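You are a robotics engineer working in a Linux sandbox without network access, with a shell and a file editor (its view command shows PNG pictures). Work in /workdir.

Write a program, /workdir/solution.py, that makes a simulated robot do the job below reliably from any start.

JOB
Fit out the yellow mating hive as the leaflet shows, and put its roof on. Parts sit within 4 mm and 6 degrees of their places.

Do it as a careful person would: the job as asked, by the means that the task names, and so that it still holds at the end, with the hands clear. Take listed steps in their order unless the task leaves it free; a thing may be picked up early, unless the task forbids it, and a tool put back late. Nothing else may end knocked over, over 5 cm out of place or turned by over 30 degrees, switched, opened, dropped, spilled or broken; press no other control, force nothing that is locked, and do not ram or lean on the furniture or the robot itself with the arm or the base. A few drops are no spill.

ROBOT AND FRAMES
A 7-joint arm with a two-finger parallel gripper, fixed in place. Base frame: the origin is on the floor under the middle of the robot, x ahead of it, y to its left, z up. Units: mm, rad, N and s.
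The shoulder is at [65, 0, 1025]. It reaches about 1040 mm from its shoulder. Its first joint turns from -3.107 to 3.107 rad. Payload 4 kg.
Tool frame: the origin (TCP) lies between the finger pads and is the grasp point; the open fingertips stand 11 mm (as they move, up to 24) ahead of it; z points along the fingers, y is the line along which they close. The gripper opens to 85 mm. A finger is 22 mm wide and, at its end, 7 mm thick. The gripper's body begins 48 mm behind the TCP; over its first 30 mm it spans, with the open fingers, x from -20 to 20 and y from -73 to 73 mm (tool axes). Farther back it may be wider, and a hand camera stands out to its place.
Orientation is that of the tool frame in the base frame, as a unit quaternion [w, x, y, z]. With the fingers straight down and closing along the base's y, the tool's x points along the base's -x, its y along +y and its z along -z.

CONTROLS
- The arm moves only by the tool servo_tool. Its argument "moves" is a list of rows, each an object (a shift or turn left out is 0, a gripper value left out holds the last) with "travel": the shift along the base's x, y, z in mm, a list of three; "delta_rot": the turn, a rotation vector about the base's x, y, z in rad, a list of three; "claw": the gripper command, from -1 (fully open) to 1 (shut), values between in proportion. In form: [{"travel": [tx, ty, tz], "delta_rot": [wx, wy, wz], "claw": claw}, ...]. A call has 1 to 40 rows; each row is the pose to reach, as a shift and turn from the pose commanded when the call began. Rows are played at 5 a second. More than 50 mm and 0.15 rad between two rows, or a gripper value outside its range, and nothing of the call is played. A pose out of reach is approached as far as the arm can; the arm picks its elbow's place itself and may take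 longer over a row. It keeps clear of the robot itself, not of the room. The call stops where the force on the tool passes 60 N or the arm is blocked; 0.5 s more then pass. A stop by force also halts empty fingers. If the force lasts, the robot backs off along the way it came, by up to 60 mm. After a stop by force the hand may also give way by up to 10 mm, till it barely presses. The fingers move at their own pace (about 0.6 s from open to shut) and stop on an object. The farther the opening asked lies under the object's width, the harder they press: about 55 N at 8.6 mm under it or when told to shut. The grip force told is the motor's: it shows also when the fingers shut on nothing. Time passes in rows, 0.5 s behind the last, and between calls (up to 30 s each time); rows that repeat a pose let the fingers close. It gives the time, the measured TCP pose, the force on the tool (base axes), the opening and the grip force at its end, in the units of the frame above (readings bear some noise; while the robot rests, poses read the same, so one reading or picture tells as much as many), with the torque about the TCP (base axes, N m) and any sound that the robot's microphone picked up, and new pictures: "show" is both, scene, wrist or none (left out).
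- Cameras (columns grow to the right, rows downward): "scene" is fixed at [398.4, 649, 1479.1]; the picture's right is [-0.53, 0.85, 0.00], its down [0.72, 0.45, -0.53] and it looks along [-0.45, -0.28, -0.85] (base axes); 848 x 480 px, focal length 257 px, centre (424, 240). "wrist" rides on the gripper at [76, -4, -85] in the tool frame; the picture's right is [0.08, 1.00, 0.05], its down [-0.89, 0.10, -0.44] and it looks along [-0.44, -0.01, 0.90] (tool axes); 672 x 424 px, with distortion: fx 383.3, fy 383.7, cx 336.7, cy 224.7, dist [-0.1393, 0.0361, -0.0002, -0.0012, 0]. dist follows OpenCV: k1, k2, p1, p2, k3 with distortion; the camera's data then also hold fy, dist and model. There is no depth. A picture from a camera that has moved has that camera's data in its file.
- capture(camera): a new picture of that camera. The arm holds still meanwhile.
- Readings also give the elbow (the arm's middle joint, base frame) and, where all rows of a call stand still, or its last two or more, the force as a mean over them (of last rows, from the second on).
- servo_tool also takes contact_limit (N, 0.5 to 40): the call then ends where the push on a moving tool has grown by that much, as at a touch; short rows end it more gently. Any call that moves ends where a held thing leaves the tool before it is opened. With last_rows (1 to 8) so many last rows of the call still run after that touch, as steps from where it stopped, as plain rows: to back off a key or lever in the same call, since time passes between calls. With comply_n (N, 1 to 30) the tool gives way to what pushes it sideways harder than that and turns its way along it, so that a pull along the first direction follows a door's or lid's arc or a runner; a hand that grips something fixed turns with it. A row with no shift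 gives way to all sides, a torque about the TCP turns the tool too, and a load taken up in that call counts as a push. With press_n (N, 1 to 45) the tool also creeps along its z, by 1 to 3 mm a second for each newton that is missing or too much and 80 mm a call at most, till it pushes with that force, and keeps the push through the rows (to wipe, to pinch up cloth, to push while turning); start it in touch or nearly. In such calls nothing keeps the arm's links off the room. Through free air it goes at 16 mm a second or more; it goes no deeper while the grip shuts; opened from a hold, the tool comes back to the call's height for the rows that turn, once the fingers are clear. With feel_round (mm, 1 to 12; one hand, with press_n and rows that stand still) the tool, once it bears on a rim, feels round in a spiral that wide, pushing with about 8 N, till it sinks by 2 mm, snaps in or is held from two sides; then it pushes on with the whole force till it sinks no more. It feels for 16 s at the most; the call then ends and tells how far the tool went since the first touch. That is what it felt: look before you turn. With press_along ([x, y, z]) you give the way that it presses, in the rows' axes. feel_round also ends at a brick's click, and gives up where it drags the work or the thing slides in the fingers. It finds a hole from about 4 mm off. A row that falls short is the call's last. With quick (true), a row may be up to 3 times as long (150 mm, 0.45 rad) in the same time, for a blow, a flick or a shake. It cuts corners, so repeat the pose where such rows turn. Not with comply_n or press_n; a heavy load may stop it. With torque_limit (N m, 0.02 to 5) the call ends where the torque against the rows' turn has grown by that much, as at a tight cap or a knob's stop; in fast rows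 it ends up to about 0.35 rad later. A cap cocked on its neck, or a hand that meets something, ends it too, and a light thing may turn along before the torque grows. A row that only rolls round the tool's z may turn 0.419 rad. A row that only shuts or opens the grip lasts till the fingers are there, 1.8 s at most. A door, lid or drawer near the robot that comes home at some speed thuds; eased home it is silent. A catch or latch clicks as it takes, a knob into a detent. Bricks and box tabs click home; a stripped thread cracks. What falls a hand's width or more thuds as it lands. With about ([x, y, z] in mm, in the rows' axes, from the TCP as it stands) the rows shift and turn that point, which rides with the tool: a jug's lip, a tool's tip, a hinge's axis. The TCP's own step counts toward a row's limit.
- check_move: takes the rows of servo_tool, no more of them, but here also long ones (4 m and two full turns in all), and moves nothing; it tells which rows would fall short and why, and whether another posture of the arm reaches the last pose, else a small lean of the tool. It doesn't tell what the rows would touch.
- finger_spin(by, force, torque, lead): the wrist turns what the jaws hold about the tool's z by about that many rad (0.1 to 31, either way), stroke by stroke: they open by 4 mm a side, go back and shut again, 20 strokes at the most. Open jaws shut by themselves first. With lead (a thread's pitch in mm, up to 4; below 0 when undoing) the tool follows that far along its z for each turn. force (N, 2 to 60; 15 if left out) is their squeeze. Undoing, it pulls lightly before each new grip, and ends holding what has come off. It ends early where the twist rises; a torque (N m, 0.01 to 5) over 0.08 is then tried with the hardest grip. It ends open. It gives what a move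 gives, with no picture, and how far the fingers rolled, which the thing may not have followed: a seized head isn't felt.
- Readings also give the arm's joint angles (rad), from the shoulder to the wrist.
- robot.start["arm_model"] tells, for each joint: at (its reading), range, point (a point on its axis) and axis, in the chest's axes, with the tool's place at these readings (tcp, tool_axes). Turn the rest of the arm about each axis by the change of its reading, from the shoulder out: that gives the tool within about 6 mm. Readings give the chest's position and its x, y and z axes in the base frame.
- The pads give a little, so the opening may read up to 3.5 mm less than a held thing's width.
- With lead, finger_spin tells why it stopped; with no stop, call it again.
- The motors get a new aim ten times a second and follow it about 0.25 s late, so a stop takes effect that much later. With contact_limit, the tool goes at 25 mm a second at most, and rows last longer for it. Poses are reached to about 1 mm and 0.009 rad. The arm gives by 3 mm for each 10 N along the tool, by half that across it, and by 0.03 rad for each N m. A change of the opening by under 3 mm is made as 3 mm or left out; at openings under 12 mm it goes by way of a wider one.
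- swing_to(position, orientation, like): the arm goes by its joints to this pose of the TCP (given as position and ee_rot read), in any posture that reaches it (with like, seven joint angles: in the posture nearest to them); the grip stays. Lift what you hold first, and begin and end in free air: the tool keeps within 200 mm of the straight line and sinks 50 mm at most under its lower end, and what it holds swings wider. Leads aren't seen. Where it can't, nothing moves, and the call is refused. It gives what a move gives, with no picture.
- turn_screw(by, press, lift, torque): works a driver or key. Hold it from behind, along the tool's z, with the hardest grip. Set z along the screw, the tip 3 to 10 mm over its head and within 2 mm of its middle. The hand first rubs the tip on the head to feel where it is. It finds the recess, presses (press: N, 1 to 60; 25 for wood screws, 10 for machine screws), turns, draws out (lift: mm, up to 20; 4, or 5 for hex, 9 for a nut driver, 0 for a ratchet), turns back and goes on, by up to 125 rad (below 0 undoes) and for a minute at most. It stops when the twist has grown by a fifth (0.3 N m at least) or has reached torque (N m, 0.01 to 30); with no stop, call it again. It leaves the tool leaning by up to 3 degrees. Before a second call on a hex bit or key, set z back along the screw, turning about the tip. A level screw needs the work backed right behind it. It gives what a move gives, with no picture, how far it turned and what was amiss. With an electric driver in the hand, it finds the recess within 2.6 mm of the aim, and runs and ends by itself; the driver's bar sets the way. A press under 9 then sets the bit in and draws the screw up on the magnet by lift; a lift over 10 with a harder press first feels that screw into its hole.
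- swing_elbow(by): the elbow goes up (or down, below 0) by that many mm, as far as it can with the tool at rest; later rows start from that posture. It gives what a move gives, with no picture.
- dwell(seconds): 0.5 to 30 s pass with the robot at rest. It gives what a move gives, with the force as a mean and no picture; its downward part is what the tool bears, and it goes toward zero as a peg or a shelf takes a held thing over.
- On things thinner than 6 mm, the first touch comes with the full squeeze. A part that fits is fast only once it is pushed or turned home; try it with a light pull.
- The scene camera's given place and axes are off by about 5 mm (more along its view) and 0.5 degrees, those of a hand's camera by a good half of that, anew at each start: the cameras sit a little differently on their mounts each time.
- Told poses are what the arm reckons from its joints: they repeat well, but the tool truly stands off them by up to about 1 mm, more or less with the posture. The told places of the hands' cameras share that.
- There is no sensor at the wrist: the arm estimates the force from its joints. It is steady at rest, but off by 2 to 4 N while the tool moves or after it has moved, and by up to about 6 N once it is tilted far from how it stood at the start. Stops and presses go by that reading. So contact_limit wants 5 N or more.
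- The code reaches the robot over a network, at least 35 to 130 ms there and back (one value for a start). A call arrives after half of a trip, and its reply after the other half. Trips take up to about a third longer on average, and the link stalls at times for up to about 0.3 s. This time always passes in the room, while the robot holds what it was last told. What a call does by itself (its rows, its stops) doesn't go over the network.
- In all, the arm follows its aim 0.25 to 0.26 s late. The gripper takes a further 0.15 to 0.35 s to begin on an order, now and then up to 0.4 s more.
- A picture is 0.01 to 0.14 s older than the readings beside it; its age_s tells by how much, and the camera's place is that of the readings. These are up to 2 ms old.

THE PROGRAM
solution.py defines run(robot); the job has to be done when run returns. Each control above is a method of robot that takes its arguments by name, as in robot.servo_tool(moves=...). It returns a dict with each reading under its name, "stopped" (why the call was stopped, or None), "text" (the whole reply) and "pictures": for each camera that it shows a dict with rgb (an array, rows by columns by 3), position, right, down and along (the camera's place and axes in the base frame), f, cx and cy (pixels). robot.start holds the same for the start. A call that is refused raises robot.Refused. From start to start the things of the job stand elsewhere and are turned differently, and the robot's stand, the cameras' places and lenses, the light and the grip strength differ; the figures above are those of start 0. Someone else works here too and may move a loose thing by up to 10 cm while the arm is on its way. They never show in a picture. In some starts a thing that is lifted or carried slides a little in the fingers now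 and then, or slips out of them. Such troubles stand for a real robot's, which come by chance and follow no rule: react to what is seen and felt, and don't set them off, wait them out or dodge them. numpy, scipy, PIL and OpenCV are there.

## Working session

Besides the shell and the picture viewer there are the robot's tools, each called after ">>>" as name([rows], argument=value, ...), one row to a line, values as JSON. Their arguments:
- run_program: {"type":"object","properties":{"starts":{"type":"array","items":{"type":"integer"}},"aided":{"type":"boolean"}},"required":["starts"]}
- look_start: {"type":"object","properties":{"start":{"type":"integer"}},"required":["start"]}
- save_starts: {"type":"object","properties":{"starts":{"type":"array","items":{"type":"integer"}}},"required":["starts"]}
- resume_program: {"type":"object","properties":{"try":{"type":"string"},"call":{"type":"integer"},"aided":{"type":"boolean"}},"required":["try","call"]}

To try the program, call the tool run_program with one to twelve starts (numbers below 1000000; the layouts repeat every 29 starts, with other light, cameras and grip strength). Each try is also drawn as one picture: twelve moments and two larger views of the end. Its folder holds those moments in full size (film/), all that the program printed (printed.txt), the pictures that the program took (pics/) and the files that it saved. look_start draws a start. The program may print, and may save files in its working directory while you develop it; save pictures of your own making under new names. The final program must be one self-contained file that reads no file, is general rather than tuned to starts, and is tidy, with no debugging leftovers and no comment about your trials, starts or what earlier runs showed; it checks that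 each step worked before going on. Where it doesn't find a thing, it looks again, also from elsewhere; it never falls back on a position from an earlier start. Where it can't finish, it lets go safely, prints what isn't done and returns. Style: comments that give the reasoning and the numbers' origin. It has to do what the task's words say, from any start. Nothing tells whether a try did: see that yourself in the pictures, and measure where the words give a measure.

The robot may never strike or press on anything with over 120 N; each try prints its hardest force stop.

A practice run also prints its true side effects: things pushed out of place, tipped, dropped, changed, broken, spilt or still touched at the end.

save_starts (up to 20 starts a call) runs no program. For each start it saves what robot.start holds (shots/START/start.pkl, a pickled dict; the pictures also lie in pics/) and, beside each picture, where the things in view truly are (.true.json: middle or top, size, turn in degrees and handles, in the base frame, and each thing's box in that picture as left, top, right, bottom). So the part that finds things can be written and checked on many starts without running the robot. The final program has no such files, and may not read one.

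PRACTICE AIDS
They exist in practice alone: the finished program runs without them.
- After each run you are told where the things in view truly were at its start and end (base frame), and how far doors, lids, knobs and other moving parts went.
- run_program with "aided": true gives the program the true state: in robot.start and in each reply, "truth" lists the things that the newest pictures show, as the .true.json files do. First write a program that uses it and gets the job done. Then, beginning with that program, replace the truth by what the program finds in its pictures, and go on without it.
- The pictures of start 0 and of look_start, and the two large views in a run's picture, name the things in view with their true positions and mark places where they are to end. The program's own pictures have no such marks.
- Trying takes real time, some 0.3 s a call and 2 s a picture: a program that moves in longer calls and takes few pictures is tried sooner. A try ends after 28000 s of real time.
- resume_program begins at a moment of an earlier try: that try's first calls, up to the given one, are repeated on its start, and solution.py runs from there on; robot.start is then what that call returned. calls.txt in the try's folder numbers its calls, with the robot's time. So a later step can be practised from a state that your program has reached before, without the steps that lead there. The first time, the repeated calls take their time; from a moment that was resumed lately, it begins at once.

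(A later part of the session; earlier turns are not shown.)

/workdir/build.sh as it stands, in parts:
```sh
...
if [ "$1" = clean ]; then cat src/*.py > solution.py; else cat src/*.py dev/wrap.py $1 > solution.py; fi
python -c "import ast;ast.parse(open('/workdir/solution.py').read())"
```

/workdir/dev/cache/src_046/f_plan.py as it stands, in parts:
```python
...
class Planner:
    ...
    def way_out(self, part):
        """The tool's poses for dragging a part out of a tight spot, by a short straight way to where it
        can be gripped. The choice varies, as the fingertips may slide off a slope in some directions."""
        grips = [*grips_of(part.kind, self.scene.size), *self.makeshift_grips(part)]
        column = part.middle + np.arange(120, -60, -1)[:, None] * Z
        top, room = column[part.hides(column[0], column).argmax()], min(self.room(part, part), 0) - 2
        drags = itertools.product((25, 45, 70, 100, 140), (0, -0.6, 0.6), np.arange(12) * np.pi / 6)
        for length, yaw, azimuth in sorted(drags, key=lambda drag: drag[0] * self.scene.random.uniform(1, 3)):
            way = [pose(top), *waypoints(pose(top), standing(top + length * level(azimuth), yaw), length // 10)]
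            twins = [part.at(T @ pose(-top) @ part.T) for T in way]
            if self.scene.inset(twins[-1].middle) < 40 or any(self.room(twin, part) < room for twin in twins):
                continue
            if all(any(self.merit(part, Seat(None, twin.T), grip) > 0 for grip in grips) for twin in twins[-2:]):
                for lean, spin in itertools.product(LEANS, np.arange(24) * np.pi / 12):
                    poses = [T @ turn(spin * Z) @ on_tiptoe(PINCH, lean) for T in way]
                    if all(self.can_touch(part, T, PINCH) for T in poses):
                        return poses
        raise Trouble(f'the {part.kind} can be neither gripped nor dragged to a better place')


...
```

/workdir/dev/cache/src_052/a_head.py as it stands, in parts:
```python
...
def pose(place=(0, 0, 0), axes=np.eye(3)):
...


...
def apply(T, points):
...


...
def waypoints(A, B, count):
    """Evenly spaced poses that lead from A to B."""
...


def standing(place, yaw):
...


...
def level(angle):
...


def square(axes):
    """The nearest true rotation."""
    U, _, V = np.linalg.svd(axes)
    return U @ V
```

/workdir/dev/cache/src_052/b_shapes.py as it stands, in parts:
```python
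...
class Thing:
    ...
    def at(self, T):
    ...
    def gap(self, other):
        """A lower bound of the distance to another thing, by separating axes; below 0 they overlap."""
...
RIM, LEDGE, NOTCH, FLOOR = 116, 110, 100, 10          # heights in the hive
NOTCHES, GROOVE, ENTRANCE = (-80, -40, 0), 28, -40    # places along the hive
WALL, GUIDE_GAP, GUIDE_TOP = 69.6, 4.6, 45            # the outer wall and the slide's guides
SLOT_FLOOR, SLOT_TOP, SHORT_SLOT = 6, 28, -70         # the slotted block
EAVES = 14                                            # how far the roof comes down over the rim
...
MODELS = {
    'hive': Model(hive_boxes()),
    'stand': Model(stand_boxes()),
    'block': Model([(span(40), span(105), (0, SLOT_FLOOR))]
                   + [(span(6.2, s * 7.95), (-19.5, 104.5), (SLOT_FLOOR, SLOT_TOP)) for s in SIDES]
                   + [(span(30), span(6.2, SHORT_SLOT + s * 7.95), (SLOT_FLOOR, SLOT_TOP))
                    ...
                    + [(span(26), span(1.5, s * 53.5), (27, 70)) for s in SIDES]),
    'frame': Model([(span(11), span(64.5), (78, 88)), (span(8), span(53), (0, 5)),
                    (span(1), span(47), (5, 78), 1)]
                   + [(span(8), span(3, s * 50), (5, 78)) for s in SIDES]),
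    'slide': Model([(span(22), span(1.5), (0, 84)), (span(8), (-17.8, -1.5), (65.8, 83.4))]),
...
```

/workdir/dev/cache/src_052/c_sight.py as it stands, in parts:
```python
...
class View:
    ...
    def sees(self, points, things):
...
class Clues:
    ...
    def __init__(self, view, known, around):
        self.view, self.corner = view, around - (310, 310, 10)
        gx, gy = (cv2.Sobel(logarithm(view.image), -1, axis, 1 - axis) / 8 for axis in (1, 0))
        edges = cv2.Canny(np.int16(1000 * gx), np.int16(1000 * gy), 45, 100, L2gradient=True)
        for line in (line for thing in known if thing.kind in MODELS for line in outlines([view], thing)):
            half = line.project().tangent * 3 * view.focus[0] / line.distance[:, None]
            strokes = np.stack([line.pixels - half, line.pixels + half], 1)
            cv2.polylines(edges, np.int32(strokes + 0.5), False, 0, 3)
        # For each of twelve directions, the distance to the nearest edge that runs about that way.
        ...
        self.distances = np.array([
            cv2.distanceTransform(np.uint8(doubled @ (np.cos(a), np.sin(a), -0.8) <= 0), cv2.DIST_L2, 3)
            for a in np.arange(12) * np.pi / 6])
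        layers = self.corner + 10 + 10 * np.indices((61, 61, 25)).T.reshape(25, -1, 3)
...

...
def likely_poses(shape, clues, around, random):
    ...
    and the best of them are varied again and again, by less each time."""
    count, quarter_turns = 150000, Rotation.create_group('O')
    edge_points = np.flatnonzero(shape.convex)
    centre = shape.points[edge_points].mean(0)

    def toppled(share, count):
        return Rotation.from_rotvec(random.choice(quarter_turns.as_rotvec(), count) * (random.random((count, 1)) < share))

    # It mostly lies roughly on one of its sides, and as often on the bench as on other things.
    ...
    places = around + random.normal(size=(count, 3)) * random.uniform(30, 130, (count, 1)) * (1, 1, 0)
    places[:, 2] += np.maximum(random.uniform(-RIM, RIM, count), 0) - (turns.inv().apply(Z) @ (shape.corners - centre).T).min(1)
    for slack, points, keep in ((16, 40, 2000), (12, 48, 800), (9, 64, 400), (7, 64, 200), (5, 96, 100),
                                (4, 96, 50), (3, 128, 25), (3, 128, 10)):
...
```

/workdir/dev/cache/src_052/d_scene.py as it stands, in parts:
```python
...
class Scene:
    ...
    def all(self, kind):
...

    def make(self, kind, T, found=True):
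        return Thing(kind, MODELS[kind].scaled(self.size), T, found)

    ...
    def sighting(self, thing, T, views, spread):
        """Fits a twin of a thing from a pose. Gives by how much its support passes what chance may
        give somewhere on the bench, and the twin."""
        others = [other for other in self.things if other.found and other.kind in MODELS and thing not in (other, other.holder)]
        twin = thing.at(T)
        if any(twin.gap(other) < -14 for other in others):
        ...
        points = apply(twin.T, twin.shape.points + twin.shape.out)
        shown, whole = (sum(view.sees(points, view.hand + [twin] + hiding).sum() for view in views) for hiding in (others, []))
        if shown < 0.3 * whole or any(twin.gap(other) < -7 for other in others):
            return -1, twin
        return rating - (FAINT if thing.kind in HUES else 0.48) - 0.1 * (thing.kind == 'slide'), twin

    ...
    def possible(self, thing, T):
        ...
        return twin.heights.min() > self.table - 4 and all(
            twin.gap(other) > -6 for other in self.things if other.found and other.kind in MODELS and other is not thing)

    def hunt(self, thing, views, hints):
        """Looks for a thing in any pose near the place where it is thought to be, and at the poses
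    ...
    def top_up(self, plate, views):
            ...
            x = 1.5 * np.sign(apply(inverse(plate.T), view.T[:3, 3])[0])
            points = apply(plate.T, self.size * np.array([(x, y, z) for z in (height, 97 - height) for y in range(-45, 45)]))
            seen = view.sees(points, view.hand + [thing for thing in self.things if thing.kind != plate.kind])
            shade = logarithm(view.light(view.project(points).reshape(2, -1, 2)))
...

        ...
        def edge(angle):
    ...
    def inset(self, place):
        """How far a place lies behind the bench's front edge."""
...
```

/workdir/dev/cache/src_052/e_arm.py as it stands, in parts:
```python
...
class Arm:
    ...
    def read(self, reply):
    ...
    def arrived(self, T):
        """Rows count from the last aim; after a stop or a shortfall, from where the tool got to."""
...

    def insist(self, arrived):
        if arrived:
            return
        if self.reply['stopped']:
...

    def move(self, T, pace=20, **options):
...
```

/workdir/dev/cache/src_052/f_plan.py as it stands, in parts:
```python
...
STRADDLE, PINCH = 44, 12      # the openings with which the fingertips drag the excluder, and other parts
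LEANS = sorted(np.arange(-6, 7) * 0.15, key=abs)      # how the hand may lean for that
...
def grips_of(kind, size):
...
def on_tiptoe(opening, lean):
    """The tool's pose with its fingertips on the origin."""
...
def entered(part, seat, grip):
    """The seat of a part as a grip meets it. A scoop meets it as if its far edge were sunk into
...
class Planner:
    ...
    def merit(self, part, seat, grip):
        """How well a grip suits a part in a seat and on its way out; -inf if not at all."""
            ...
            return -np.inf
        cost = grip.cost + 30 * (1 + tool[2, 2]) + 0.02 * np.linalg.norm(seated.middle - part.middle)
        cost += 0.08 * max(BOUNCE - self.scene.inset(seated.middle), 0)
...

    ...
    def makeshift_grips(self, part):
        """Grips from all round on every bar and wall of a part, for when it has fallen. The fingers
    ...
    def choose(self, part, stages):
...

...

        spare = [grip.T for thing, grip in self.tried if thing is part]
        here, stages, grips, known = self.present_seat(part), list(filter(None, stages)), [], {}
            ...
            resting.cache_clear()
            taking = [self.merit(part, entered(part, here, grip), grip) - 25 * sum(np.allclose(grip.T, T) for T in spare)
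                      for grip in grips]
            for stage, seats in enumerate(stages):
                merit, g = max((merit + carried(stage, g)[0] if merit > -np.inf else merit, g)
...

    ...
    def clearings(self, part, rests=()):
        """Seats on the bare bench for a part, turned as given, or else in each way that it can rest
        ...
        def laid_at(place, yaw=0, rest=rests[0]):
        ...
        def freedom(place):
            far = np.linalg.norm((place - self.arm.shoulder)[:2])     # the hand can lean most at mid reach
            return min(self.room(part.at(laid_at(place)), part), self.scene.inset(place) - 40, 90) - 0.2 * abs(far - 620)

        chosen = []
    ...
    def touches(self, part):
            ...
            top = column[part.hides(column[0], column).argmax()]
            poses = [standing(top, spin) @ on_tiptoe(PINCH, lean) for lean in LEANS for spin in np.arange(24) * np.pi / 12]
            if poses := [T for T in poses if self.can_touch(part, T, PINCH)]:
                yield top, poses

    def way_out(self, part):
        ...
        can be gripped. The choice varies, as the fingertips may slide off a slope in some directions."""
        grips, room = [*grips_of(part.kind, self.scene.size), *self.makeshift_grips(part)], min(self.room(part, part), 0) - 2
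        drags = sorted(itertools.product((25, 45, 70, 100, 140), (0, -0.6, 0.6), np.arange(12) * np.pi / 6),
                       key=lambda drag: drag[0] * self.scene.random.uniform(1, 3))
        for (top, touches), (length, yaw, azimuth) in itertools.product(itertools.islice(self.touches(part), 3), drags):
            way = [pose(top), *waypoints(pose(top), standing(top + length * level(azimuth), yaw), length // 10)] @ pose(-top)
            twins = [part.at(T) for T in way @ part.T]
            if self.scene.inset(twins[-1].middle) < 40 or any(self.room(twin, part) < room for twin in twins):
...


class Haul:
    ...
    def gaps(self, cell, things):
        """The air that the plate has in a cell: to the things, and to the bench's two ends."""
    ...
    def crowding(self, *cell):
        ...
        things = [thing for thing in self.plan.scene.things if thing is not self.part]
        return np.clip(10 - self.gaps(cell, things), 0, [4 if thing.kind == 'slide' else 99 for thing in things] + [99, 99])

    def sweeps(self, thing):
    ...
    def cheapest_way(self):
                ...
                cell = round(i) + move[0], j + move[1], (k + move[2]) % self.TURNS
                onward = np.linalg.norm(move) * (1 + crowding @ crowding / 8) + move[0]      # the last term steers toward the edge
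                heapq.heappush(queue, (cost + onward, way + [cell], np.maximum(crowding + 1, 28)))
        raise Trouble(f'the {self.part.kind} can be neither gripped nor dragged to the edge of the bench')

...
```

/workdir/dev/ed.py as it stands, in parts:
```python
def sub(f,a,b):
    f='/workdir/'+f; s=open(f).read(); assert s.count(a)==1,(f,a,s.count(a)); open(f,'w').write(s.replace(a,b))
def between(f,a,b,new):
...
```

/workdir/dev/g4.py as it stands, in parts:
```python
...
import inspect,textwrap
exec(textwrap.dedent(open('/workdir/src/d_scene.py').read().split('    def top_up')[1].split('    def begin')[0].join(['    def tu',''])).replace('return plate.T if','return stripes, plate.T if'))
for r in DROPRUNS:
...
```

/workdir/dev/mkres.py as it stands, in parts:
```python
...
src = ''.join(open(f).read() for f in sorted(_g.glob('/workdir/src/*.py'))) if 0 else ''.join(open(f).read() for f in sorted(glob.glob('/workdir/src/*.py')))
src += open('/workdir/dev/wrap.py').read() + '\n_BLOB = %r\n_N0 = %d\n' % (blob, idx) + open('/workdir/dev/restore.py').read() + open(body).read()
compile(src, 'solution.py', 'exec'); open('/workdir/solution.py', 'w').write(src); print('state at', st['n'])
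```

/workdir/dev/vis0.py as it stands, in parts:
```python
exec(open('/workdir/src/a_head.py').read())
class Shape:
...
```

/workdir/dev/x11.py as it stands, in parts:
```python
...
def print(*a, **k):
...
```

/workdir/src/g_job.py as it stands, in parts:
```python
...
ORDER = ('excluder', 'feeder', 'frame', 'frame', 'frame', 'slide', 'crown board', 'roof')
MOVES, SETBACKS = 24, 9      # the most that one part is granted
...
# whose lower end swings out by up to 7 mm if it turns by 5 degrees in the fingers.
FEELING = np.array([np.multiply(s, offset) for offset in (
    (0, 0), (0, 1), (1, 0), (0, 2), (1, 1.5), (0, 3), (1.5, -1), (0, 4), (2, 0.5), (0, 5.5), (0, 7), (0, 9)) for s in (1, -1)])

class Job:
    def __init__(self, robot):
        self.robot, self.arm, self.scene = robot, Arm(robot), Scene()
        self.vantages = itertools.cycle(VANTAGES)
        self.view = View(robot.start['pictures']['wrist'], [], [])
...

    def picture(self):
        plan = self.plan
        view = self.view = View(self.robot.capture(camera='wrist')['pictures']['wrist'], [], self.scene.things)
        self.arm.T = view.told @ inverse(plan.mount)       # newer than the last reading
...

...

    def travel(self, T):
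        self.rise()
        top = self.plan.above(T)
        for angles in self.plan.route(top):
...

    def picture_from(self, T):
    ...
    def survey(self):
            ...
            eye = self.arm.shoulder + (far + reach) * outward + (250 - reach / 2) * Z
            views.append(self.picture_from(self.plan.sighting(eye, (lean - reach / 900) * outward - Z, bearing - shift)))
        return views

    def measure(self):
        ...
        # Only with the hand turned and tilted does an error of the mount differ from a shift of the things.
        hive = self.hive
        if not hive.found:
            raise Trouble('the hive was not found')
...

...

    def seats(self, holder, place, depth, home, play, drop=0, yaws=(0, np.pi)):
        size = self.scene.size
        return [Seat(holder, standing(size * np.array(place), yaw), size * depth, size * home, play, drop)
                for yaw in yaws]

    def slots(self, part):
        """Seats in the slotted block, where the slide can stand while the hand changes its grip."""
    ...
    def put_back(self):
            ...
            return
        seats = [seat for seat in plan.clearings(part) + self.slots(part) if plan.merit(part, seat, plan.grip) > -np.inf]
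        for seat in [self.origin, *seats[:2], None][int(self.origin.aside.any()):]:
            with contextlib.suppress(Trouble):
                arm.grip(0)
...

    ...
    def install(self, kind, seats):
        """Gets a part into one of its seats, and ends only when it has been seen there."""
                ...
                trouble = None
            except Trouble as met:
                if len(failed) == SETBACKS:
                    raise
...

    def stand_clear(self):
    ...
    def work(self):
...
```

```bash
cd /workdir && cat > /tmp/e1.py <<'E'
import sys; sys.path.insert(0,'/workdir/dev')
from ed import *
c,d,f,g,e='src/c_sight.py','src/d_scene.py','src/f_plan.py','src/g_job.py','src/e_arm.py'
sub(c,"""        return Rotation.from_rotvec(random.choice(quarter_turns.as_rotvec(), count) * (random.random((count, 1)) < share))
""","""        return Rotation.from_rotvec(random.choice(quarter_turns, count) * (random.random((count, 1)) < share))
""")
sub(c,"Rotation.create_group('O')\n","Rotation.create_group('O').as_rotvec()\n")
sub(c,"""    places[:, 2] += np.maximum(random.uniform(-RIM, RIM, count), 0) - (turns.inv().apply(Z) @ (shape.corners - centre).T).min(1)
""","""    lowest = (turns.inv().apply(Z) @ (shape.corners - centre).T).min(1)
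    places[:, 2] += np.maximum(random.uniform(-RIM, RIM, count), 0) - lowest
""")
sub(d,"""        others = [other for other in self.things if other.found and other.kind in MODELS and thing not in (other, other.holder)]
""","""        others = [other for other in self.besides(thing) if other.holder is not thing]
""")
sub(d,"""    def make(self, kind, T, found=True):""","""    def besides(self, thing):
        \"\"\"The other things whose shapes and poses are known exactly.\"\"\"
        return [other for other in self.things if other.found and other.kind in MODELS and other is not thing]

    def make(self, kind, T, found=True):""")
sub(d,"""        shown, whole = (sum(view.sees(points, view.hand + [twin] + hiding).sum() for view in views) for hiding in (others, []))
""","""        shown, whole = (sum(view.sees(points, view.hand + [twin] + hiding).sum() for view in views)
                        for hiding in (others, []))
""")
sub(d,"""all(
            twin.gap(other) > -6 for other in self.things if other.found and other.kind in MODELS and other is not thing)
""","""all(twin.gap(other) > -6 for other in self.besides(thing))
""")
sub(d,"""            points = apply(plate.T, self.size * np.array([(x, y, z) for z in (height, 97 - height) for y in range(-45, 45)]))
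""","""            rows = [(x, y, z) for z in (height, 97 - height) for y in range(-45, 45)]
            points = apply(plate.T, self.size * np.array(rows))
""")
sub(f,"""            taking = [self.merit(part, entered(part, here, grip), grip) - 25 * sum(np.allclose(grip.T, T) for T in spare)
                      for grip in grips]
""","""            taking = [self.merit(part, entered(part, here, grip), grip)
                      - 25 * sum(np.allclose(grip.T, T) for T in used) for grip in grips]
""")
sub(f,"        spare = [grip.T for thing","        used = [grip.T for thing")
sub(f,"""            return min(self.room(part.at(laid_at(place)), part), self.scene.inset(place) - 40, 90) - 0.2 * abs(far - 620)
""","""            room = min(self.room(part.at(laid_at(place)), part), self.scene.inset(place) - 40)
            return min(room, 90) - 0.2 * abs(far - 620)
""")
sub(f,"""            poses = [standing(top, spin) @ on_tiptoe(PINCH, lean) for lean in LEANS for spin in np.arange(24) * np.pi / 12]
""","""            poses = [standing(top, spin) @ on_tiptoe(PINCH, lean) for lean in LEANS for spin in all_round(24)]
""")
sub(f,"""        grips, room = [*grips_of(part.kind, self.scene.size), *self.makeshift_grips(part)], min(self.room(part, part), 0) - 2
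""","""        grips = [*grips_of(part.kind, self.scene.size), *self.makeshift_grips(part)]
        room = min(self.room(part, part), 0) - 2      # it may brush along what it touches already
""")
sub(f,"""            way = [pose(top), *waypoints(pose(top), standing(top + length * level(azimuth), yaw), length // 10)] @ pose(-top)
""","""            end = standing(top + length * level(azimuth), yaw)
            way = [pose(top), *waypoints(pose(top), end, length // 10)] @ pose(-top)
""")
sub(f,"""        return np.clip(10 - self.gaps(cell, things), 0, [4 if thing.kind == 'slide' else 99 for thing in things] + [99, 99])
""","""        most = [4 if thing.kind == 'slide' else 99 for thing in things] + [99, 99]
        return np.clip(10 - self.gaps(cell, things), 0, most)
""")
sub(f,"""                onward = np.linalg.norm(move) * (1 + crowding @ crowding / 8) + move[0]      # the last term steers toward the edge
""","""                # The last term steers the search toward the edge.
                onward = np.linalg.norm(move) * (1 + crowding @ crowding / 8) + move[0]
""")
between(g,"FEELING = np.array(","\n\nclass Job","""FEELING = np.array([(s * x, s * y) for x, y in ((0, 0), (0, 1), (1, 0), (0, 2), (1, 1.5), (0, 3), (1.5, -1), (0, 4),
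                                                (2, 0.5), (0, 5.5), (0, 7), (0, 9)) for s in (1, -1)])
""")
sub(g,"""            views.append(self.picture_from(self.plan.sighting(eye, (lean - reach / 900) * outward - Z, bearing - shift)))
""","""            direction = (lean - reach / 900) * outward - Z
            views.append(self.picture_from(self.plan.sighting(eye, direction, bearing - shift)))
""")
sub(g,"""        seats = [seat for seat in plan.clearings(part) + self.slots(part) if plan.merit(part, seat, plan.grip) > -np.inf]
""","""        seats = [seat for seat in plan.clearings(part) + self.slots(part)
                 if plan.merit(part, seat, plan.grip) > -np.inf]
""")
between(g,"""        hive = self.hive
        self.install('excluder',""",None,'''        # The height under which a part counts as home lies well below the lowest edge that could
        # catch it: the top of its guides, its notch or the rim.
        in_hive = functools.partial(self.seats, self.hive)
        self.install('excluder', in_hive((GROOVE, 0, FLOOR), RIM - FLOOR, home=22, play=(1, 1.5)))
        self.install('feeder', in_hive((FEEDER_BAY, 0, FLOOR), RIM - FLOOR, home=15, play=(2, 2)))
        for x in NOTCHES:
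            self.install('frame', in_hive((x, 0, NOTCH - LUGS), RIM - NOTCH + LUGS, home=8.3, play=(1, 1), drop=7))
        self.install('slide', in_hive((ENTRANCE, -WALL - GUIDE_GAP / 2, FLOOR), GUIDE_TOP - FLOOR,
                                      home=18, play=(1.5, 0.8), drop=8, yaws=[0]))      # the knob points outward
        self.install('crown board', in_hive((0, 0, LEDGE), RIM - LEDGE, home=2.3, play=(1.5, 1.5)))
        self.install('roof', in_hive((0, 0, RIM - EAVES), EAVES, home=5, play=(1.5, 1.5)))


def run(robot):
    job = Job(robot)
    try:
        job.work()
        print('The hive is fitted out and has its roof on.')
    except Exception as trouble:      # whatever has gone wrong, a held part still has to be set down
        fitted = [thing.kind for thing in job.scene.things if thing.holder]
        print(f'Not done, as {trouble}. Still to be fitted: {", ".join(ORDER[len(fitted):])}.')
    try:
        job.stand_clear()
    except (Trouble, robot.Refused) as trouble:
        print(f'The hand could not be parked, as {trouble}.')
''')
sub(g,"""            except Trouble as met:
                if len(failed) == SETBACKS:""","""            except (Trouble, self.robot.Refused) as met:
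                if len(failed) == SETBACKS:""")
sub('src/b_shapes.py',"""WALL, GUIDE_GAP, GUIDE_TOP =""","""FEEDER_BAY = 68                                       # midway between the groove's guides and the end
LUGS = 78                                             # the height at which a frame hangs by its top bar
WALL, GUIDE_GAP, GUIDE_TOP =""")
sub('src/b_shapes.py',"(78, 88)","(LUGS, 88)"); sub('src/b_shapes.py',"(5, 78), 1)","(5, LUGS), 1)"); sub('src/b_shapes.py',"(5, 78))","(5, LUGS))")
sub('src/a_head.py',"def square(axes):",'''def all_round(count):
    return np.arange(count) * 2 * np.pi / count


def square(axes):''')
import re
s=open('/workdir/'+f).read()
for n,k in ((24,12),(12,6),(8,4)): s=s.replace('np.arange(%d) * np.pi / %d'%(n,k),'all_round(%d)'%n)
open('/workdir/'+f,'w').write(s)
sub(c,"np.arange(12) * np.pi / 6","all_round(12)")
sub(g,"class Job:\n",'class Job:\n    """Carries out the steps, and checks each by sight and touch before going on."""\n\n')
sub(g,"yaws=(0, np.pi)):\n",'yaws=(0, np.pi)):\n        """A seat for each way round that a part may go in, from the measures of the models."""\n')
sub(g,"    def travel(self, T):\n",'    def travel(self, T):\n        """Goes up, across above everything, and down to a pose."""\n')
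sub(g,"    def picture(self):\n",'    def picture(self):\n        """A view from the hand\'s camera. The fixed one is too coarse: a pixel spans 3 mm of the bench."""\n')
sub(f,"""        cost = grip.cost + 30""","""        # Reach and room count only up to what is ample; an upright hand and a short way are preferred.
        cost = grip.cost + 30""")
sub(e,"    def insist(self, arrived):\n",'    def insist(self, arrived):\n        """Raises Trouble unless a move has arrived."""\n')
E
python /tmp/e1.py && awk 'length>120{print FILENAME":"FNR": "$0}' src/*.py; ./build.sh clean; python - <<'E'
import re
s=open('/workdir/solution.py').read()
print(len(s.split('\n')),[s[:m.start()].count('\n') for m in re.finditer(r'\n{4,}| +\n',s)])
for m in re.finditer(r'\n*# -{20,}.*\n*',s): print(repr(re.sub('-+','-',m[0])))
E
cd dev; export OMP_NUM_THREADS=1; python j6.py
```

```text
2063 [289]
'\n\n\n# - poses\n\n'
'\n\n\n# - shapes\n\n'
'\n\n\n\n# - fitting shapes to pictures\n\n'
'\n\n\n# - finding things\n\n'
'\n\n\n# - arm\n\n'
'\n\n\n# - planning\n\n'
'\n\n\n# - job\n\n'
46_7 [-0.02  0.97  0.25] [0. 0. 0.] 15
[]
None 1
None 1
(array([-23.44, -11.56,   0.  ]), array([-0. , -0. ,  0.6])) [[  0.21   0.21  -0.96]
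 [513.69 659.27 778.31]]
46_4 [-0.97  0.24  0.01] [24.97  0.    1.25] 0
[]
None 2
None 2
(array([59.35, 39.12,  0.  ]), array([-0. ,  0. ,  0.6])) [[  0.15   0.    -0.99]
 [518.41 495.44 804.89]]
```

```bash
cd /workdir && python - <<'E'
p='/workdir/src/b_shapes.py'; s=open(p).read().rstrip('\n')+'\n'; open(p,'w').write(s)
E
./build.sh && cp -r src dev/cache/src_053
```

```text
(no output)
```

>>> run_program(starts=[141,142,143,144,145,146,147,148,149,150,151,152], aided=true)

```text
start 141: the program ran to its end; ended at 662 s after 312 calls; force stops 0; side effects: none; picture: runs/053_start141/film.png
truly, at the start (base frame, mm): hive body middle [433.0, 297.0, 787.0], turned -32.0 degrees; wax frame middle [190.0, 451.0, 795.0], turned 127.0 degrees; wax frame middle [221.0, 409.0, 795.0], turned 127.0 degrees; wax frame middle [253.0, 367.0, 795.0], turned 127.0 degrees; queen excluder middle [206.0, 674.0, 784.0], turned -26.0 degrees; entrance slide middle [311.0, 551.0, 735.0], turned -125.0 degrees; fondant feeder middle [737.0, -155.0, 776.0], turned -58.0 degrees; crown board middle [544.0, 46.0, 741.0], turned -44.0 degrees; hive roof middle [760.0, 68.0, 757.0], turned -45.0 degrees
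truly, at the end (base frame, mm): hive body middle [433.0, 297.0, 787.0], turned -32.0 degrees; entrance slide middle [367.0, 264.0, 781.0], turned -32.0 degrees; hive roof middle [441.0, 310.0, 854.0], turned 147.0 degrees; frame stand middle [221.0, 409.0, 781.0], turned -53.0 degrees; mating hive leaflet middle [628.0, 475.0, 872.0], turned -45.0 degrees
Looking again, as the arm fell short of its aim.
The hive is fitted out and has its roof on.

start 142: the program ran to its end; ended at 777 s after 351 calls; force stops 0; side effects: none; picture: runs/053_start142/film.png
truly, at the start (base frame, mm): hive body middle [422.0, 356.0, 804.0], turned 45.0 degrees; wax frame middle [256.0, 560.0, 812.0], turned 131.0 degrees; wax frame middle [290.0, 521.0, 812.0], turned -48.0 degrees; wax frame middle [325.0, 481.0, 812.0], turned 131.0 degrees; queen excluder middle [326.0, 708.0, 801.0], turned -74.0 degrees; entrance slide middle [441.0, 670.0, 753.0], turned 174.0 degrees; fondant feeder middle [714.0, -80.0, 793.0], turned -10.0 degrees; crown board middle [545.0, 90.0, 758.0], turned 131.0 degrees; hive roof middle [704.0, 254.0, 774.0], turned -75.0 degrees; frame stand middle [290.0, 521.0, 799.0], turned -49.0 degrees
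truly, at the end (base frame, mm): hive body middle [422.0, 356.0, 804.0], turned 45.0 degrees; entrance slide middle [439.0, 284.0, 798.0], turned 45.0 degrees; hive roof middle [412.0, 367.0, 872.0], turned 45.0 degrees; frame stand middle [290.0, 521.0, 799.0], turned -49.0 degrees; mating hive leaflet middle [790.0, 579.0, 881.0], turned -52.0 degrees
The hive is fitted out and has its roof on.

start 143: the program ran to its end; ended at 777 s after 342 calls; force stops 0; side effects: none; picture: runs/053_start143/film.png
truly, at the start (base frame, mm): hive body middle [493.0, 331.0, 792.0], turned -51.0 degrees; wax frame middle [188.0, 423.0, 800.0], turned 109.0 degrees; wax frame middle [206.0, 372.0, 800.0], turned 109.0 degrees; wax frame middle [224.0, 320.0, 800.0], turned 109.0 degrees; queen excluder middle [255.0, 616.0, 789.0], turned -62.0 degrees; entrance slide middle [338.0, 462.0, 738.0], turned -118.0 degrees; fondant feeder middle [619.0, -127.0, 780.0], turned 173.0 degrees; crown board middle [484.0, 18.0, 744.0], turned -57.0 degrees; hive roof middle [667.0, 130.0, 761.0], turned -43.0 degrees
truly, at the end (base frame, mm): hive body middle [493.0, 331.0, 792.0], turned -51.0 degrees; entrance slide middle [416.0, 322.0, 786.0], turned -51.0 degrees; hive roof middle [504.0, 341.0, 862.0], turned -51.0 degrees; mating hive leaflet middle [671.0, 489.0, 867.0], turned -60.0 degrees; frame stand middle [206.0, 372.0, 786.0], turned -71.0 degrees
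Looking again, as the roof does not show where it was expected.
The hive is fitted out and has its roof on.

start 144: the program ran to its end; ended at 1154 s after 482 calls; force stops 0; side effects: none; picture: runs/053_start144/film.png
truly, at the start (base frame, mm): hive body middle [571.0, 349.0, 791.0], turned -62.0 degrees; wax frame middle [244.0, 386.0, 799.0], turned 127.0 degrees; wax frame middle [277.0, 343.0, 799.0], turned 127.0 degrees; wax frame middle [310.0, 300.0, 799.0], turned 127.0 degrees; queen excluder middle [199.0, 606.0, 787.0], turned -49.0 degrees; entrance slide middle [330.0, 612.0, 737.0], turned 159.0 degrees; fondant feeder middle [669.0, -222.0, 779.0], turned 152.0 degrees; crown board middle [507.0, 25.0, 743.0], turned -59.0 degrees; hive roof middle [750.0, 58.0, 760.0], turned 169.0 degrees
truly, at the end (base frame, mm): hive body middle [571.0, 349.0, 791.0], turned -62.0 degrees; entrance slide middle [495.0, 352.0, 785.0], turned -62.0 degrees; hive roof middle [584.0, 356.0, 860.0], turned 119.0 degrees; mating hive leaflet middle [773.0, 470.0, 871.0], turned -55.0 degrees; frame stand middle [277.0, 343.0, 785.0], turned -53.0 degrees
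Looking again, as the part has slipped out of the fingers.
Looking again, as the roof does not show where it was expected.
Looking again, as the part has slipped out of the fingers.
The hive is fitted out and has its roof on.

start 145: the program ran to its end; ended at 798 s after 358 calls; force stops 0; side effects: none; picture: runs/053_start145/film.png
truly, at the start (base frame, mm): hive body middle [354.0, 497.0, 800.0], turned -60.0 degrees; wax frame middle [109.0, 611.0, 808.0], turned 155.0 degrees; wax frame middle [158.0, 589.0, 808.0], turned 155.0 degrees; wax frame middle [206.0, 567.0, 808.0], turned 155.0 degrees; queen excluder middle [137.0, 821.0, 796.0], turned -35.0 degrees; entrance slide middle [-56.0, 610.0, 747.0], turned 53.0 degrees; fondant feeder middle [688.0, 114.0, 788.0], turned -15.0 degrees; crown board middle [518.0, 184.0, 753.0], turned 140.0 degrees; hive roof middle [609.0, 362.0, 769.0], turned -38.0 degrees; frame stand middle [158.0, 589.0, 794.0], turned -25.0 degrees
truly, at the end (base frame, mm): hive body middle [354.0, 497.0, 800.0], turned -60.0 degrees; entrance slide middle [279.0, 498.0, 794.0], turned -60.0 degrees; hive roof middle [367.0, 504.0, 868.0], turned -60.0 degrees; frame stand middle [158.0, 589.0, 794.0], turned -25.0 degrees; mating hive leaflet middle [598.0, 674.0, 867.0], turned -52.0 degrees
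The hive is fitted out and has its roof on.

start 146: the program ran to its end; ended at 1227 s after 510 calls; force stops 0; side effects: none; picture: runs/053_start146/film.png
truly, at the start (base frame, mm): hive body middle [510.0, 257.0, 796.0], turned 123.0 degrees; wax frame middle [291.0, 443.0, 804.0], turned 119.0 degrees; wax frame middle [318.0, 395.0, 804.0], turned 119.0 degrees; wax frame middle [345.0, 347.0, 804.0], turned 119.0 degrees; queen excluder middle [365.0, 574.0, 792.0], turned -88.0 degrees; entrance slide middle [183.0, 483.0, 741.0], turned -157.0 degrees; fondant feeder middle [835.0, -249.0, 784.0], turned 155.0 degrees; crown board middle [589.0, -74.0, 747.0], turned -59.0 degrees; hive roof middle [780.0, 34.0, 764.0], turned 20.0 degrees; frame stand middle [318.0, 395.0, 790.0], turned -61.0 degrees
truly, at the end (base frame, mm): hive body middle [510.0, 257.0, 796.0], turned 123.0 degrees; entrance slide middle [587.0, 260.0, 789.0], turned 123.0 degrees; hive roof middle [498.0, 248.0, 866.0], turned -57.0 degrees; frame stand middle [318.0, 395.0, 790.0], turned -61.0 degrees; mating hive leaflet middle [753.0, 445.0, 879.0], turned -62.0 degrees; slotted block middle [323.0, 573.0, 752.0], turned -89.0 degrees
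Looking again, as the part has slipped out of the fingers.
Looking again, as the part has slipped out of the fingers.
The hive is fitted out and has its roof on.

start 147: the program ran to its end; ended at 765 s after 331 calls; force stops 0; side effects: none; picture: runs/053_start147/film.png
truly, at the start (base frame, mm): hive body middle [301.0, 349.0, 798.0], turned 40.0 degrees; wax frame middle [135.0, 539.0, 805.0], turned 126.0 degrees; wax frame middle [166.0, 495.0, 805.0], turned 126.0 degrees; wax frame middle [198.0, 452.0, 805.0], turned 126.0 degrees; queen excluder middle [116.0, 743.0, 794.0], turned -57.0 degrees; entrance slide middle [-31.0, 575.0, 744.0], turned -131.0 degrees; fondant feeder middle [640.0, -12.0, 786.0], turned -145.0 degrees; crown board middle [495.0, 151.0, 750.0], turned -72.0 degrees; hive roof middle [680.0, 297.0, 767.0], turned 139.0 degrees; frame stand middle [166.0, 495.0, 792.0], turned -54.0 degrees; mating hive leaflet middle [452.0, 625.0, 872.0], turned -33.0 degrees
truly, at the end (base frame, mm): hive body middle [300.0, 348.0, 798.0], turned 40.0 degrees; entrance slide middle [312.0, 274.0, 791.0], turned 40.0 degrees; hive roof middle [291.0, 361.0, 866.0], turned -139.0 degrees; mating hive leaflet middle [452.0, 625.0, 872.0], turned -33.0 degrees; frame stand middle [166.0, 495.0, 792.0], turned -54.0 degrees
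The hive is fitted out and has its roof on.

start 148: the program ran to its end; ended at 727 s after 330 calls; force stops 0; side effects: none; picture: runs/053_start148/film.png
truly, at the start (base frame, mm): hive body middle [400.0, 400.0, 788.0], turned 39.0 degrees; wax frame middle [142.0, 567.0, 796.0], turned 128.0 degrees; wax frame middle [176.0, 524.0, 796.0], turned 128.0 degrees; wax frame middle [209.0, 482.0, 796.0], turned 128.0 degrees; queen excluder middle [90.0, 645.0, 785.0], turned -53.0 degrees; entrance slide middle [47.0, 722.0, 735.0], turned -43.0 degrees; fondant feeder middle [771.0, -5.0, 777.0], turned 42.0 degrees; crown board middle [502.0, 95.0, 741.0], turned 125.0 degrees; hive roof middle [741.0, 298.0, 758.0], turned 38.0 degrees; frame stand middle [176.0, 524.0, 782.0], turned -52.0 degrees; slotted block middle [56.0, 621.0, 745.0], turned -53.0 degrees
truly, at the end (base frame, mm): hive body middle [400.0, 400.0, 788.0], turned 38.0 degrees; entrance slide middle [409.0, 325.0, 782.0], turned 38.0 degrees; hive roof middle [391.0, 411.0, 857.0], turned 38.0 degrees; mating hive leaflet middle [535.0, 689.0, 864.0], turned -36.0 degrees; frame stand middle [176.0, 524.0, 782.0], turned -52.0 degrees
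The hive is fitted out and has its roof on.

start 149: the program ran to its end; ended at 844 s after 378 calls; force stops 0; side effects: none; picture: runs/053_start149/film.png
truly, at the start (base frame, mm): hive body middle [592.0, 181.0, 793.0], turned -11.0 degrees; wax frame middle [426.0, 473.0, 801.0], turned 91.0 degrees; wax frame middle [427.0, 421.0, 801.0], turned 91.0 degrees; wax frame middle [428.0, 370.0, 801.0], turned 91.0 degrees; queen excluder middle [497.0, 615.0, 790.0], turned -63.0 degrees; entrance slide middle [614.0, 461.0, 742.0], turned -12.0 degrees; fondant feeder middle [540.0, -251.0, 782.0], turned 9.0 degrees; crown board middle [525.0, -79.0, 748.0], turned -80.0 degrees; hive roof middle [750.0, -119.0, 764.0], turned -57.0 degrees; frame stand middle [427.0, 421.0, 788.0], turned -89.0 degrees
truly, at the end (base frame, mm): hive body middle [592.0, 182.0, 793.0], turned -10.0 degrees; entrance slide middle [544.0, 127.0, 788.0], turned -10.0 degrees; hive roof middle [594.0, 196.0, 860.0], turned 169.0 degrees; mating hive leaflet middle [843.0, 315.0, 871.0], turned -72.0 degrees
Looking again, as the part has slipped out of the fingers.
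The hive is fitted out and has its roof on.

start 150: the program ran to its end; ended at 862 s after 380 calls; force stops 0; side effects: none; picture: runs/053_start150/film.png
truly, at the start (base frame, mm): hive body middle [438.0, 539.0, 795.0], turned 24.0 degrees; wax frame middle [100.0, 585.0, 803.0], turned 139.0 degrees; wax frame middle [141.0, 549.0, 803.0], turned 139.0 degrees; wax frame middle [182.0, 513.0, 803.0], turned 139.0 degrees; queen excluder middle [57.0, 722.0, 791.0], turned -48.0 degrees; entrance slide middle [276.0, 607.0, 741.0], turned -91.0 degrees; fondant feeder middle [724.0, 16.0, 783.0], turned 111.0 degrees; crown board middle [496.0, 202.0, 747.0], turned -41.0 degrees; hive roof middle [747.0, 246.0, 764.0], turned -41.0 degrees; frame stand middle [141.0, 549.0, 789.0], turned -41.0 degrees
truly, at the end (base frame, mm): hive body middle [438.0, 538.0, 795.0], turned 24.0 degrees; entrance slide middle [428.0, 463.0, 789.0], turned 24.0 degrees; hive roof middle [431.0, 553.0, 864.0], turned 24.0 degrees; mating hive leaflet middle [635.0, 707.0, 878.0], turned -42.0 degrees
Looking again, as the crown board does not show where it was expected.
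The hive is fitted out and has its roof on.

start 151: the program ran to its end; ended at 937 s after 400 calls; force stops 0; side effects: none; picture: runs/053_start151/film.png
truly, at the start (base frame, mm): hive body middle [373.0, 601.0, 804.0], turned 118.0 degrees; wax frame middle [154.0, 552.0, 811.0], turned 115.0 degrees; wax frame middle [176.0, 504.0, 811.0], turned 115.0 degrees; wax frame middle [199.0, 456.0, 811.0], turned 115.0 degrees; queen excluder middle [98.0, 813.0, 800.0], turned -42.0 degrees; entrance slide middle [260.0, 753.0, 751.0], turned -122.0 degrees; fondant feeder middle [605.0, 73.0, 792.0], turned 180.0 degrees; crown board middle [445.0, 204.0, 757.0], turned -50.0 degrees; hive roof middle [569.0, 415.0, 773.0], turned -135.0 degrees; frame stand middle [176.0, 504.0, 798.0], turned -65.0 degrees
truly, at the end (base frame, mm): entrance slide middle [447.0, 596.0, 798.0], turned 118.0 degrees; hive roof middle [359.0, 593.0, 872.0], turned 118.0 degrees; frame stand middle [176.0, 504.0, 798.0], turned -65.0 degrees; mating hive leaflet middle [637.0, 689.0, 885.0], turned -47.0 degrees
Looking again, as the part has slipped out of the fingers.
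Looking again, as the part has slipped out of the fingers.
The hive is fitted out and has its roof on.

start 152: the program ran to its end; ended at 742 s after 332 calls; force stops 0; side effects: none; picture: runs/053_start152/film.png
truly, at the start (base frame, mm): hive body middle [519.0, 289.0, 795.0], turned 162.0 degrees; wax frame middle [295.0, 546.0, 802.0], turned 118.0 degrees; wax frame middle [319.0, 499.0, 802.0], turned 118.0 degrees; wax frame middle [344.0, 452.0, 802.0], turned 118.0 degrees; queen excluder middle [253.0, 630.0, 791.0], turned -54.0 degrees; entrance slide middle [171.0, 667.0, 742.0], turned 101.0 degrees; fondant feeder middle [641.0, -163.0, 783.0], turned -148.0 degrees; crown board middle [499.0, 33.0, 748.0], turned -67.0 degrees; hive roof middle [801.0, 65.0, 764.0], turned -1.0 degrees; frame stand middle [319.0, 499.0, 789.0], turned -62.0 degrees
truly, at the end (base frame, mm): hive body middle [520.0, 289.0, 795.0], turned 162.0 degrees; entrance slide middle [576.0, 337.0, 789.0], turned 162.0 degrees; hive roof middle [515.0, 276.0, 862.0], turned 162.0 degrees; frame stand middle [319.0, 499.0, 789.0], turned -62.0 degrees; mating hive leaflet middle [729.0, 501.0, 870.0], turned -58.0 degrees
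The hive is fitted out and has its roof on.
```

```bash
cd /workdir && cat build.sh && ls src dev && sh dev/lg.sh 053 | head -150
```

```text
#!/bin/sh
cd /workdir
if [ "$1" = clean ]; then cat src/*.py > solution.py; else cat src/*.py dev/wrap.py $1 > solution.py; fi
python -c "import ast;ast.parse(open('/workdir/solution.py').read())"
dev:
b0.py
b1.py
b2.py
b3.py
b4.py
b5.py
base.py
cache
cal0.py
cal1.py
common.py
dims.py
e1.py
ed.py
f1.py
f2.py
f3.py
f4.py
f5.py
g1.py
g2.py
g3.py
g4.py
g5.py
g6.py
g7.py
h1.py
h2.py
h3.py
h4.py
h5.py
h6.py
h7.py
h8.py
h9.py
hand.py
hue.py
i1.py
i2.py
i3.py
i4.py
i5.py
i6.py
i7.py
i8.py
i9.py
ik_tail.txt
j1.py
j2.py
j3.py
j4.py
j5.py
j6.py
j7.py
j8.py
j9.py
k1.py
k2.py
k3.py
knob.py
leaf.py
lg.sh
lib.py
mkres.py
o0.txt
o1
o1.txt
o2
one.py
p1.py
p2.py
p3.py
p4.py
p5.py
pics.py
reg.py
restore.py
show.py
show2.py
survey_tail.txt
t1.py
t10.py
t11.py
t12.py
t13.py
t14.py
t15.py
t16.py
t17.py
t18.py
t19.py
t2.py
t3.py
t4.py
t5.py
t6.py
t7.py
t8.py
t9.py
tri.py
vis0.py
wrap.py
x0.py
x1.py
x10.py
x11.py
x2.py
x3.py
x4.py
x5.py
x6.py
x7.py
x8.py
x9.py

src:
a_head.py
b_shapes.py
c_sight.py
d_scene.py
e_arm.py
f_plan.py
g_job.py
== 141 <#4 OOR: row 1 (row 1: the arm would> !!the arm fell short of its aim!! |ex >h -0 |fe >h -0 |fr >h 5 |fr >h -0 |fr >h -2 |sl >b 0 >h -1 |cr >h -0 |ro >h -0 END real 968 cpu 104 calls 309
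== 142 |ex >h 1 |fe >h -0 |fr >h 5 |fr >h hold(0,-0,-5|-0) hold(-1,-0,5|-0) -0 |fr >h 0 |sl >N -0 >b 0 >h 0 |cr >h -0 |ro >h -0 END real 1074 cpu 120 calls 351
== 143 |ex >h -0 |fe >h hold(0,-0,-3|-0) 0 |fr >h 5 |fr >h -1 |fr >h -2 |sl >b -0 >h -0 |cr >h 0 |ro >h !!fit63 roof r.take 0.79(293) 0.78(366) 0.08(192) ERR 27.5,59.3,-0.6/-1.0!! update(roof True 0.76 moved 66) >h -0 END real 1070 cpu 111 calls 342
== 144 |ex >h 1 |fe >h 4 |fr >h 5 |fr >h -0 |fr >h !!SLIP!! hunt0(.02 o228 T178 ) hunt1(.04 o1 T178 ) DRAG hunt2(.04 o4 T178 e1 T180) DRAG hunt3(.08 o18 T89 e1 T88) >N(21+-18) 0 >h -2 |sl >b -0 >h -1 |cr >h -0 |ro >h !!fit69 roof r.take 0.68(345) 0.67(396) 0.02(207) ERR -6.7,58.3,-0.2/-3.6!! update(roof True 0.71 moved 70) >h !!SLIP!! !!SLIP!! hunt4(.09 o1 T0 e0 T0) >h hold(1,-0,-5|-0) -0 END real 1458 cpu 246 calls 482
== 145 <#1 the forearm leant on something, up to 17 N> <#2 the forearm leant on something, up to 17 N> |ex >h -0 |fe >h 0 |fr >h 5 |fr >h 0 |fr >h -1 |sl >N -1 >b 0 >h -0 |cr >h -0 |ro >h -1 END real 1096 cpu 124 calls 358
== 146 |ex >h -0 |fe >h !!SLIP!! hunt0(.18 o1 T0 e1 T0) >h 2 |fr >h 5 |fr >h -1 |fr >h -2 |sl >b !!SLIP!! hunt1(.13 o181 T75 e1 T76) hunt2(.19 o1 T76 e1 T76) DRAG hunt3(.17 o24 T75 e1 T76) DRAG hunt4(.20 o13 T75 e1 T76) >N(64+40) -2 >N -2 >b hold(-2,0,-5|5) 0 >h -0 |cr >h 0 |ro >h -0 END real 1508 cpu 254 calls 510
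== 147 |ex >h -0 |fe >h 0 |fr >h 4 |fr >h -0 |fr >h -1 |sl >b 0 >h -0 |cr >h -0 |ro >h -1 END real 1057 cpu 107 calls 331
== 148 |ex >h 0 |fe >h 0 |fr >h 5 |fr >h -0 |fr >h -0 |sl >b 0 >h -2 |cr >h -0 |ro >h -0 END real 1016 cpu 107 calls 330
== 149 |ex >h 1 |fe >h -0 |fr >h 5 |fr >h -0 |fr >h -1 |sl >b !!SLIP!! hunt0(.19 o34 T76 e2 T76) >b 0 >h hold(2,-0,-4|-3) -2 |cr >h -0 |ro >h -1 END real 1168 cpu 136 calls 378
== 150 |ex >h 0 |fe >h 0 |fr >h 5 |fr >h -1 |fr >h -2 |sl >N -0 >b 22 1 >h -0 |cr >h !!fit62 crown board r.take 0.83(230) 0.83(231) 0.04(228) ERR -41.2,50.4,-0.1/-0.2!! update(crown board True 0.86 moved 96) >h -0 |ro >h -0 END real 1173 cpu 147 calls 380
== 151 |ex >h !!SLIP!! hunt0(.10 o1 T1 e2 T0) |fe >h !!SLIP!! hunt1(.20 o11 T0 e1 T0) >h 2 |fr >h 4 |fr >h hold(0,1,-3|0) -3 |fr >h -1 |sl >N(34+51) -0 >b -0 >h(79+44) 0 |cr >h 0 |ro >h -1 END real 1230 cpu 170 calls 400
== 152 |ex >h 0 |fe >h 0 |fr >h hold(0,0,-3|-0) 3 |fr >h -1 |fr >h -1 !!fit39 frame r.inspect 0.79(178) 0.31(200) ERR -0.7,0.6,0.5/-0.1!! |sl >b 1 >h -0 |cr >h -0 |ro >h -1 END real 1056 cpu 107 calls 332
```

```bash
cd /workdir/dev && export OMP_NUM_THREADS=1 && python k3.py 053
```

```text
141 0.6/0/1 1.5/0/0 0.8/0/0 1.1/0/0 0.8/1/0 0.9/0/3 0.5/0/0 1.0/1/0
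142 1.7/0/0 1.6/0/0 0.8/0/0 0.9/0/0 1.5/0/0 1.4/0/2 1.1/0/0 1.3/0/0
143 1.4/0/0 0.0/0/0 1.4/0/0 1.0/0/0 1.2/1/0 2.1/0/3 0.6/1/0 0.9/0/0
144 1.0/0/0 0.9/1/0 2.4/0/0 1.8/0/0 1.3/0/0 2.2/0/2 1.1/1/0 0.1/1/0
145 1.0/0/0 0.5/0/0 1.2/0/0 1.4/0/0 1.0/1/0 1.5/0/2 0.8/0/0 0.6/0/0
146 0.6/0/1 2.9/1/0 1.0/0/0 1.1/0/0 1.1/1/0 1.8/0/2 0.6/0/0 1.0/0/0
147 0.8/1/1 0.4/0/0 1.3/0/0 1.2/1/0 1.2/1/0 1.7/0/3 1.0/0/0 2.0/1/0
148 0.7/0/1 1.8/1/0 0.5/0/0 1.0/0/0 0.4/0/0 1.4/1/2 1.1/0/0 0.6/0/0
149 0.8/0/1 1.0/1/0 1.4/0/0 0.6/0/0 0.6/0/0 1.4/0/0 1.6/1/0 0.8/1/0
150 0.6/0/0 0.3/0/0 1.1/0/0 2.0/0/0 2.2/0/0 0.3/0/2 1.3/0/0 1.9/0/0
151 0.7/0/0 0.4/0/0 1.6/0/0 1.3/0/0 1.1/0/0 1.2/0/2 1.3/0/0 1.2/0/0
152 0.8/0/1 0.6/0/0 1.6/0/0 1.3/0/0 0.9/0/0 0.9/0/2 1.1/0/0 0.9/0/0
```

```bash
cd /workdir && ls; ls -d */053* 2>/dev/null | head -20; cat dev/lg.sh
```

```text
build.sh
dev
pics
runs
shots
solution.py
src
start0
v
runs/053_start141
runs/053_start142
runs/053_start143
runs/053_start144
runs/053_start145
runs/053_start146
runs/053_start147
runs/053_start148
runs/053_start149
runs/053_start150
runs/053_start151
runs/053_start152
#!/bin/sh
for d in /workdir/runs/$1_start${2:-*}; do python3 - $d <<'P'
import sys,re
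out=['== '+sys.argv[1].split('start')[1]]
for l in open(sys.argv[1]+'/log.txt'):
    l=l.strip()
    if l.startswith('fit'): last=re.sub(r' \[[^]]*\]| tilt.*','',l)
    if l.startswith('INSTALL'): out.append('|'+l.split()[1][:2])
    elif l.startswith('choose') and 'lean' in l:
        m=re.match(r'(-?\w+)\+(-?\w+)',l.split()[1]); out.append('>'+l.split()[-1][:1]+('(%s)'%l.split()[1] if min(float(m[1]),float(m[2]))<45 else '')+'S'*('SCOOP' in l))
    elif l.startswith('height'): out.append('%.0f'%float(l.split()[1]))
    elif 'TOUCH' in l or 'left the tool' in l: pass
    elif l.startswith('TROUBLE'): out.append('!!'+(last if 'not show' in l else 'SLIP' if 'slipped' in l else l[8:60])+'!!')
    elif l.startswith('#') and not re.search(r'w [\d.]+$',l): out.append('<'+l.split()[0]+l.split(' w ')[1][4:80].replace('stopped in row','').replace('the arm was ','')+'>')
    elif l.startswith('hold'):
        v=[float(x) for x in re.findall(r'-?[\d.]+',l)][:6]
        if max(map(abs,v[:3]))>2.5 or max(map(abs,v[3:]))>1.5: out.append('hold(%.0f,%.0f,%.0f|%.0f)'%(*v[:3],max(v[3:],key=abs)))
    elif l.startswith('hunt'):
        w=l.split(); e=re.search(r'ERR ([-\d.,]+)/\S+ tilt (\S+)(.*)',l); out.append('%s(%s o%s T%s %s)'%(w[0],w[4][1:4],l.split('off ')[1].split()[0],l.split('tilt ')[1].split()[0],'e%.0f T%s%s'%(max(abs(float(x)) for x in e[1].split(',')),e[2],e[3]) if e else ''))
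    elif l.startswith('update '):
        u=[x.strip() for x in l[7:].split(';') if x and ('False' in x or int(x.split()[-1])>8)]
        if u: out.append('update(%s)'%'; '.join(u))
    elif l.startswith(('DROPPED','DRAG')): out.append(l[:4])
    elif l.startswith('END') or 'Error' in l: out.append(l[:100])
print(" ".join(out).replace("DROP !!SLIP!!","DROP").replace("out of reach, approached as far as the arm can","OOR")[:700])
P
done
```

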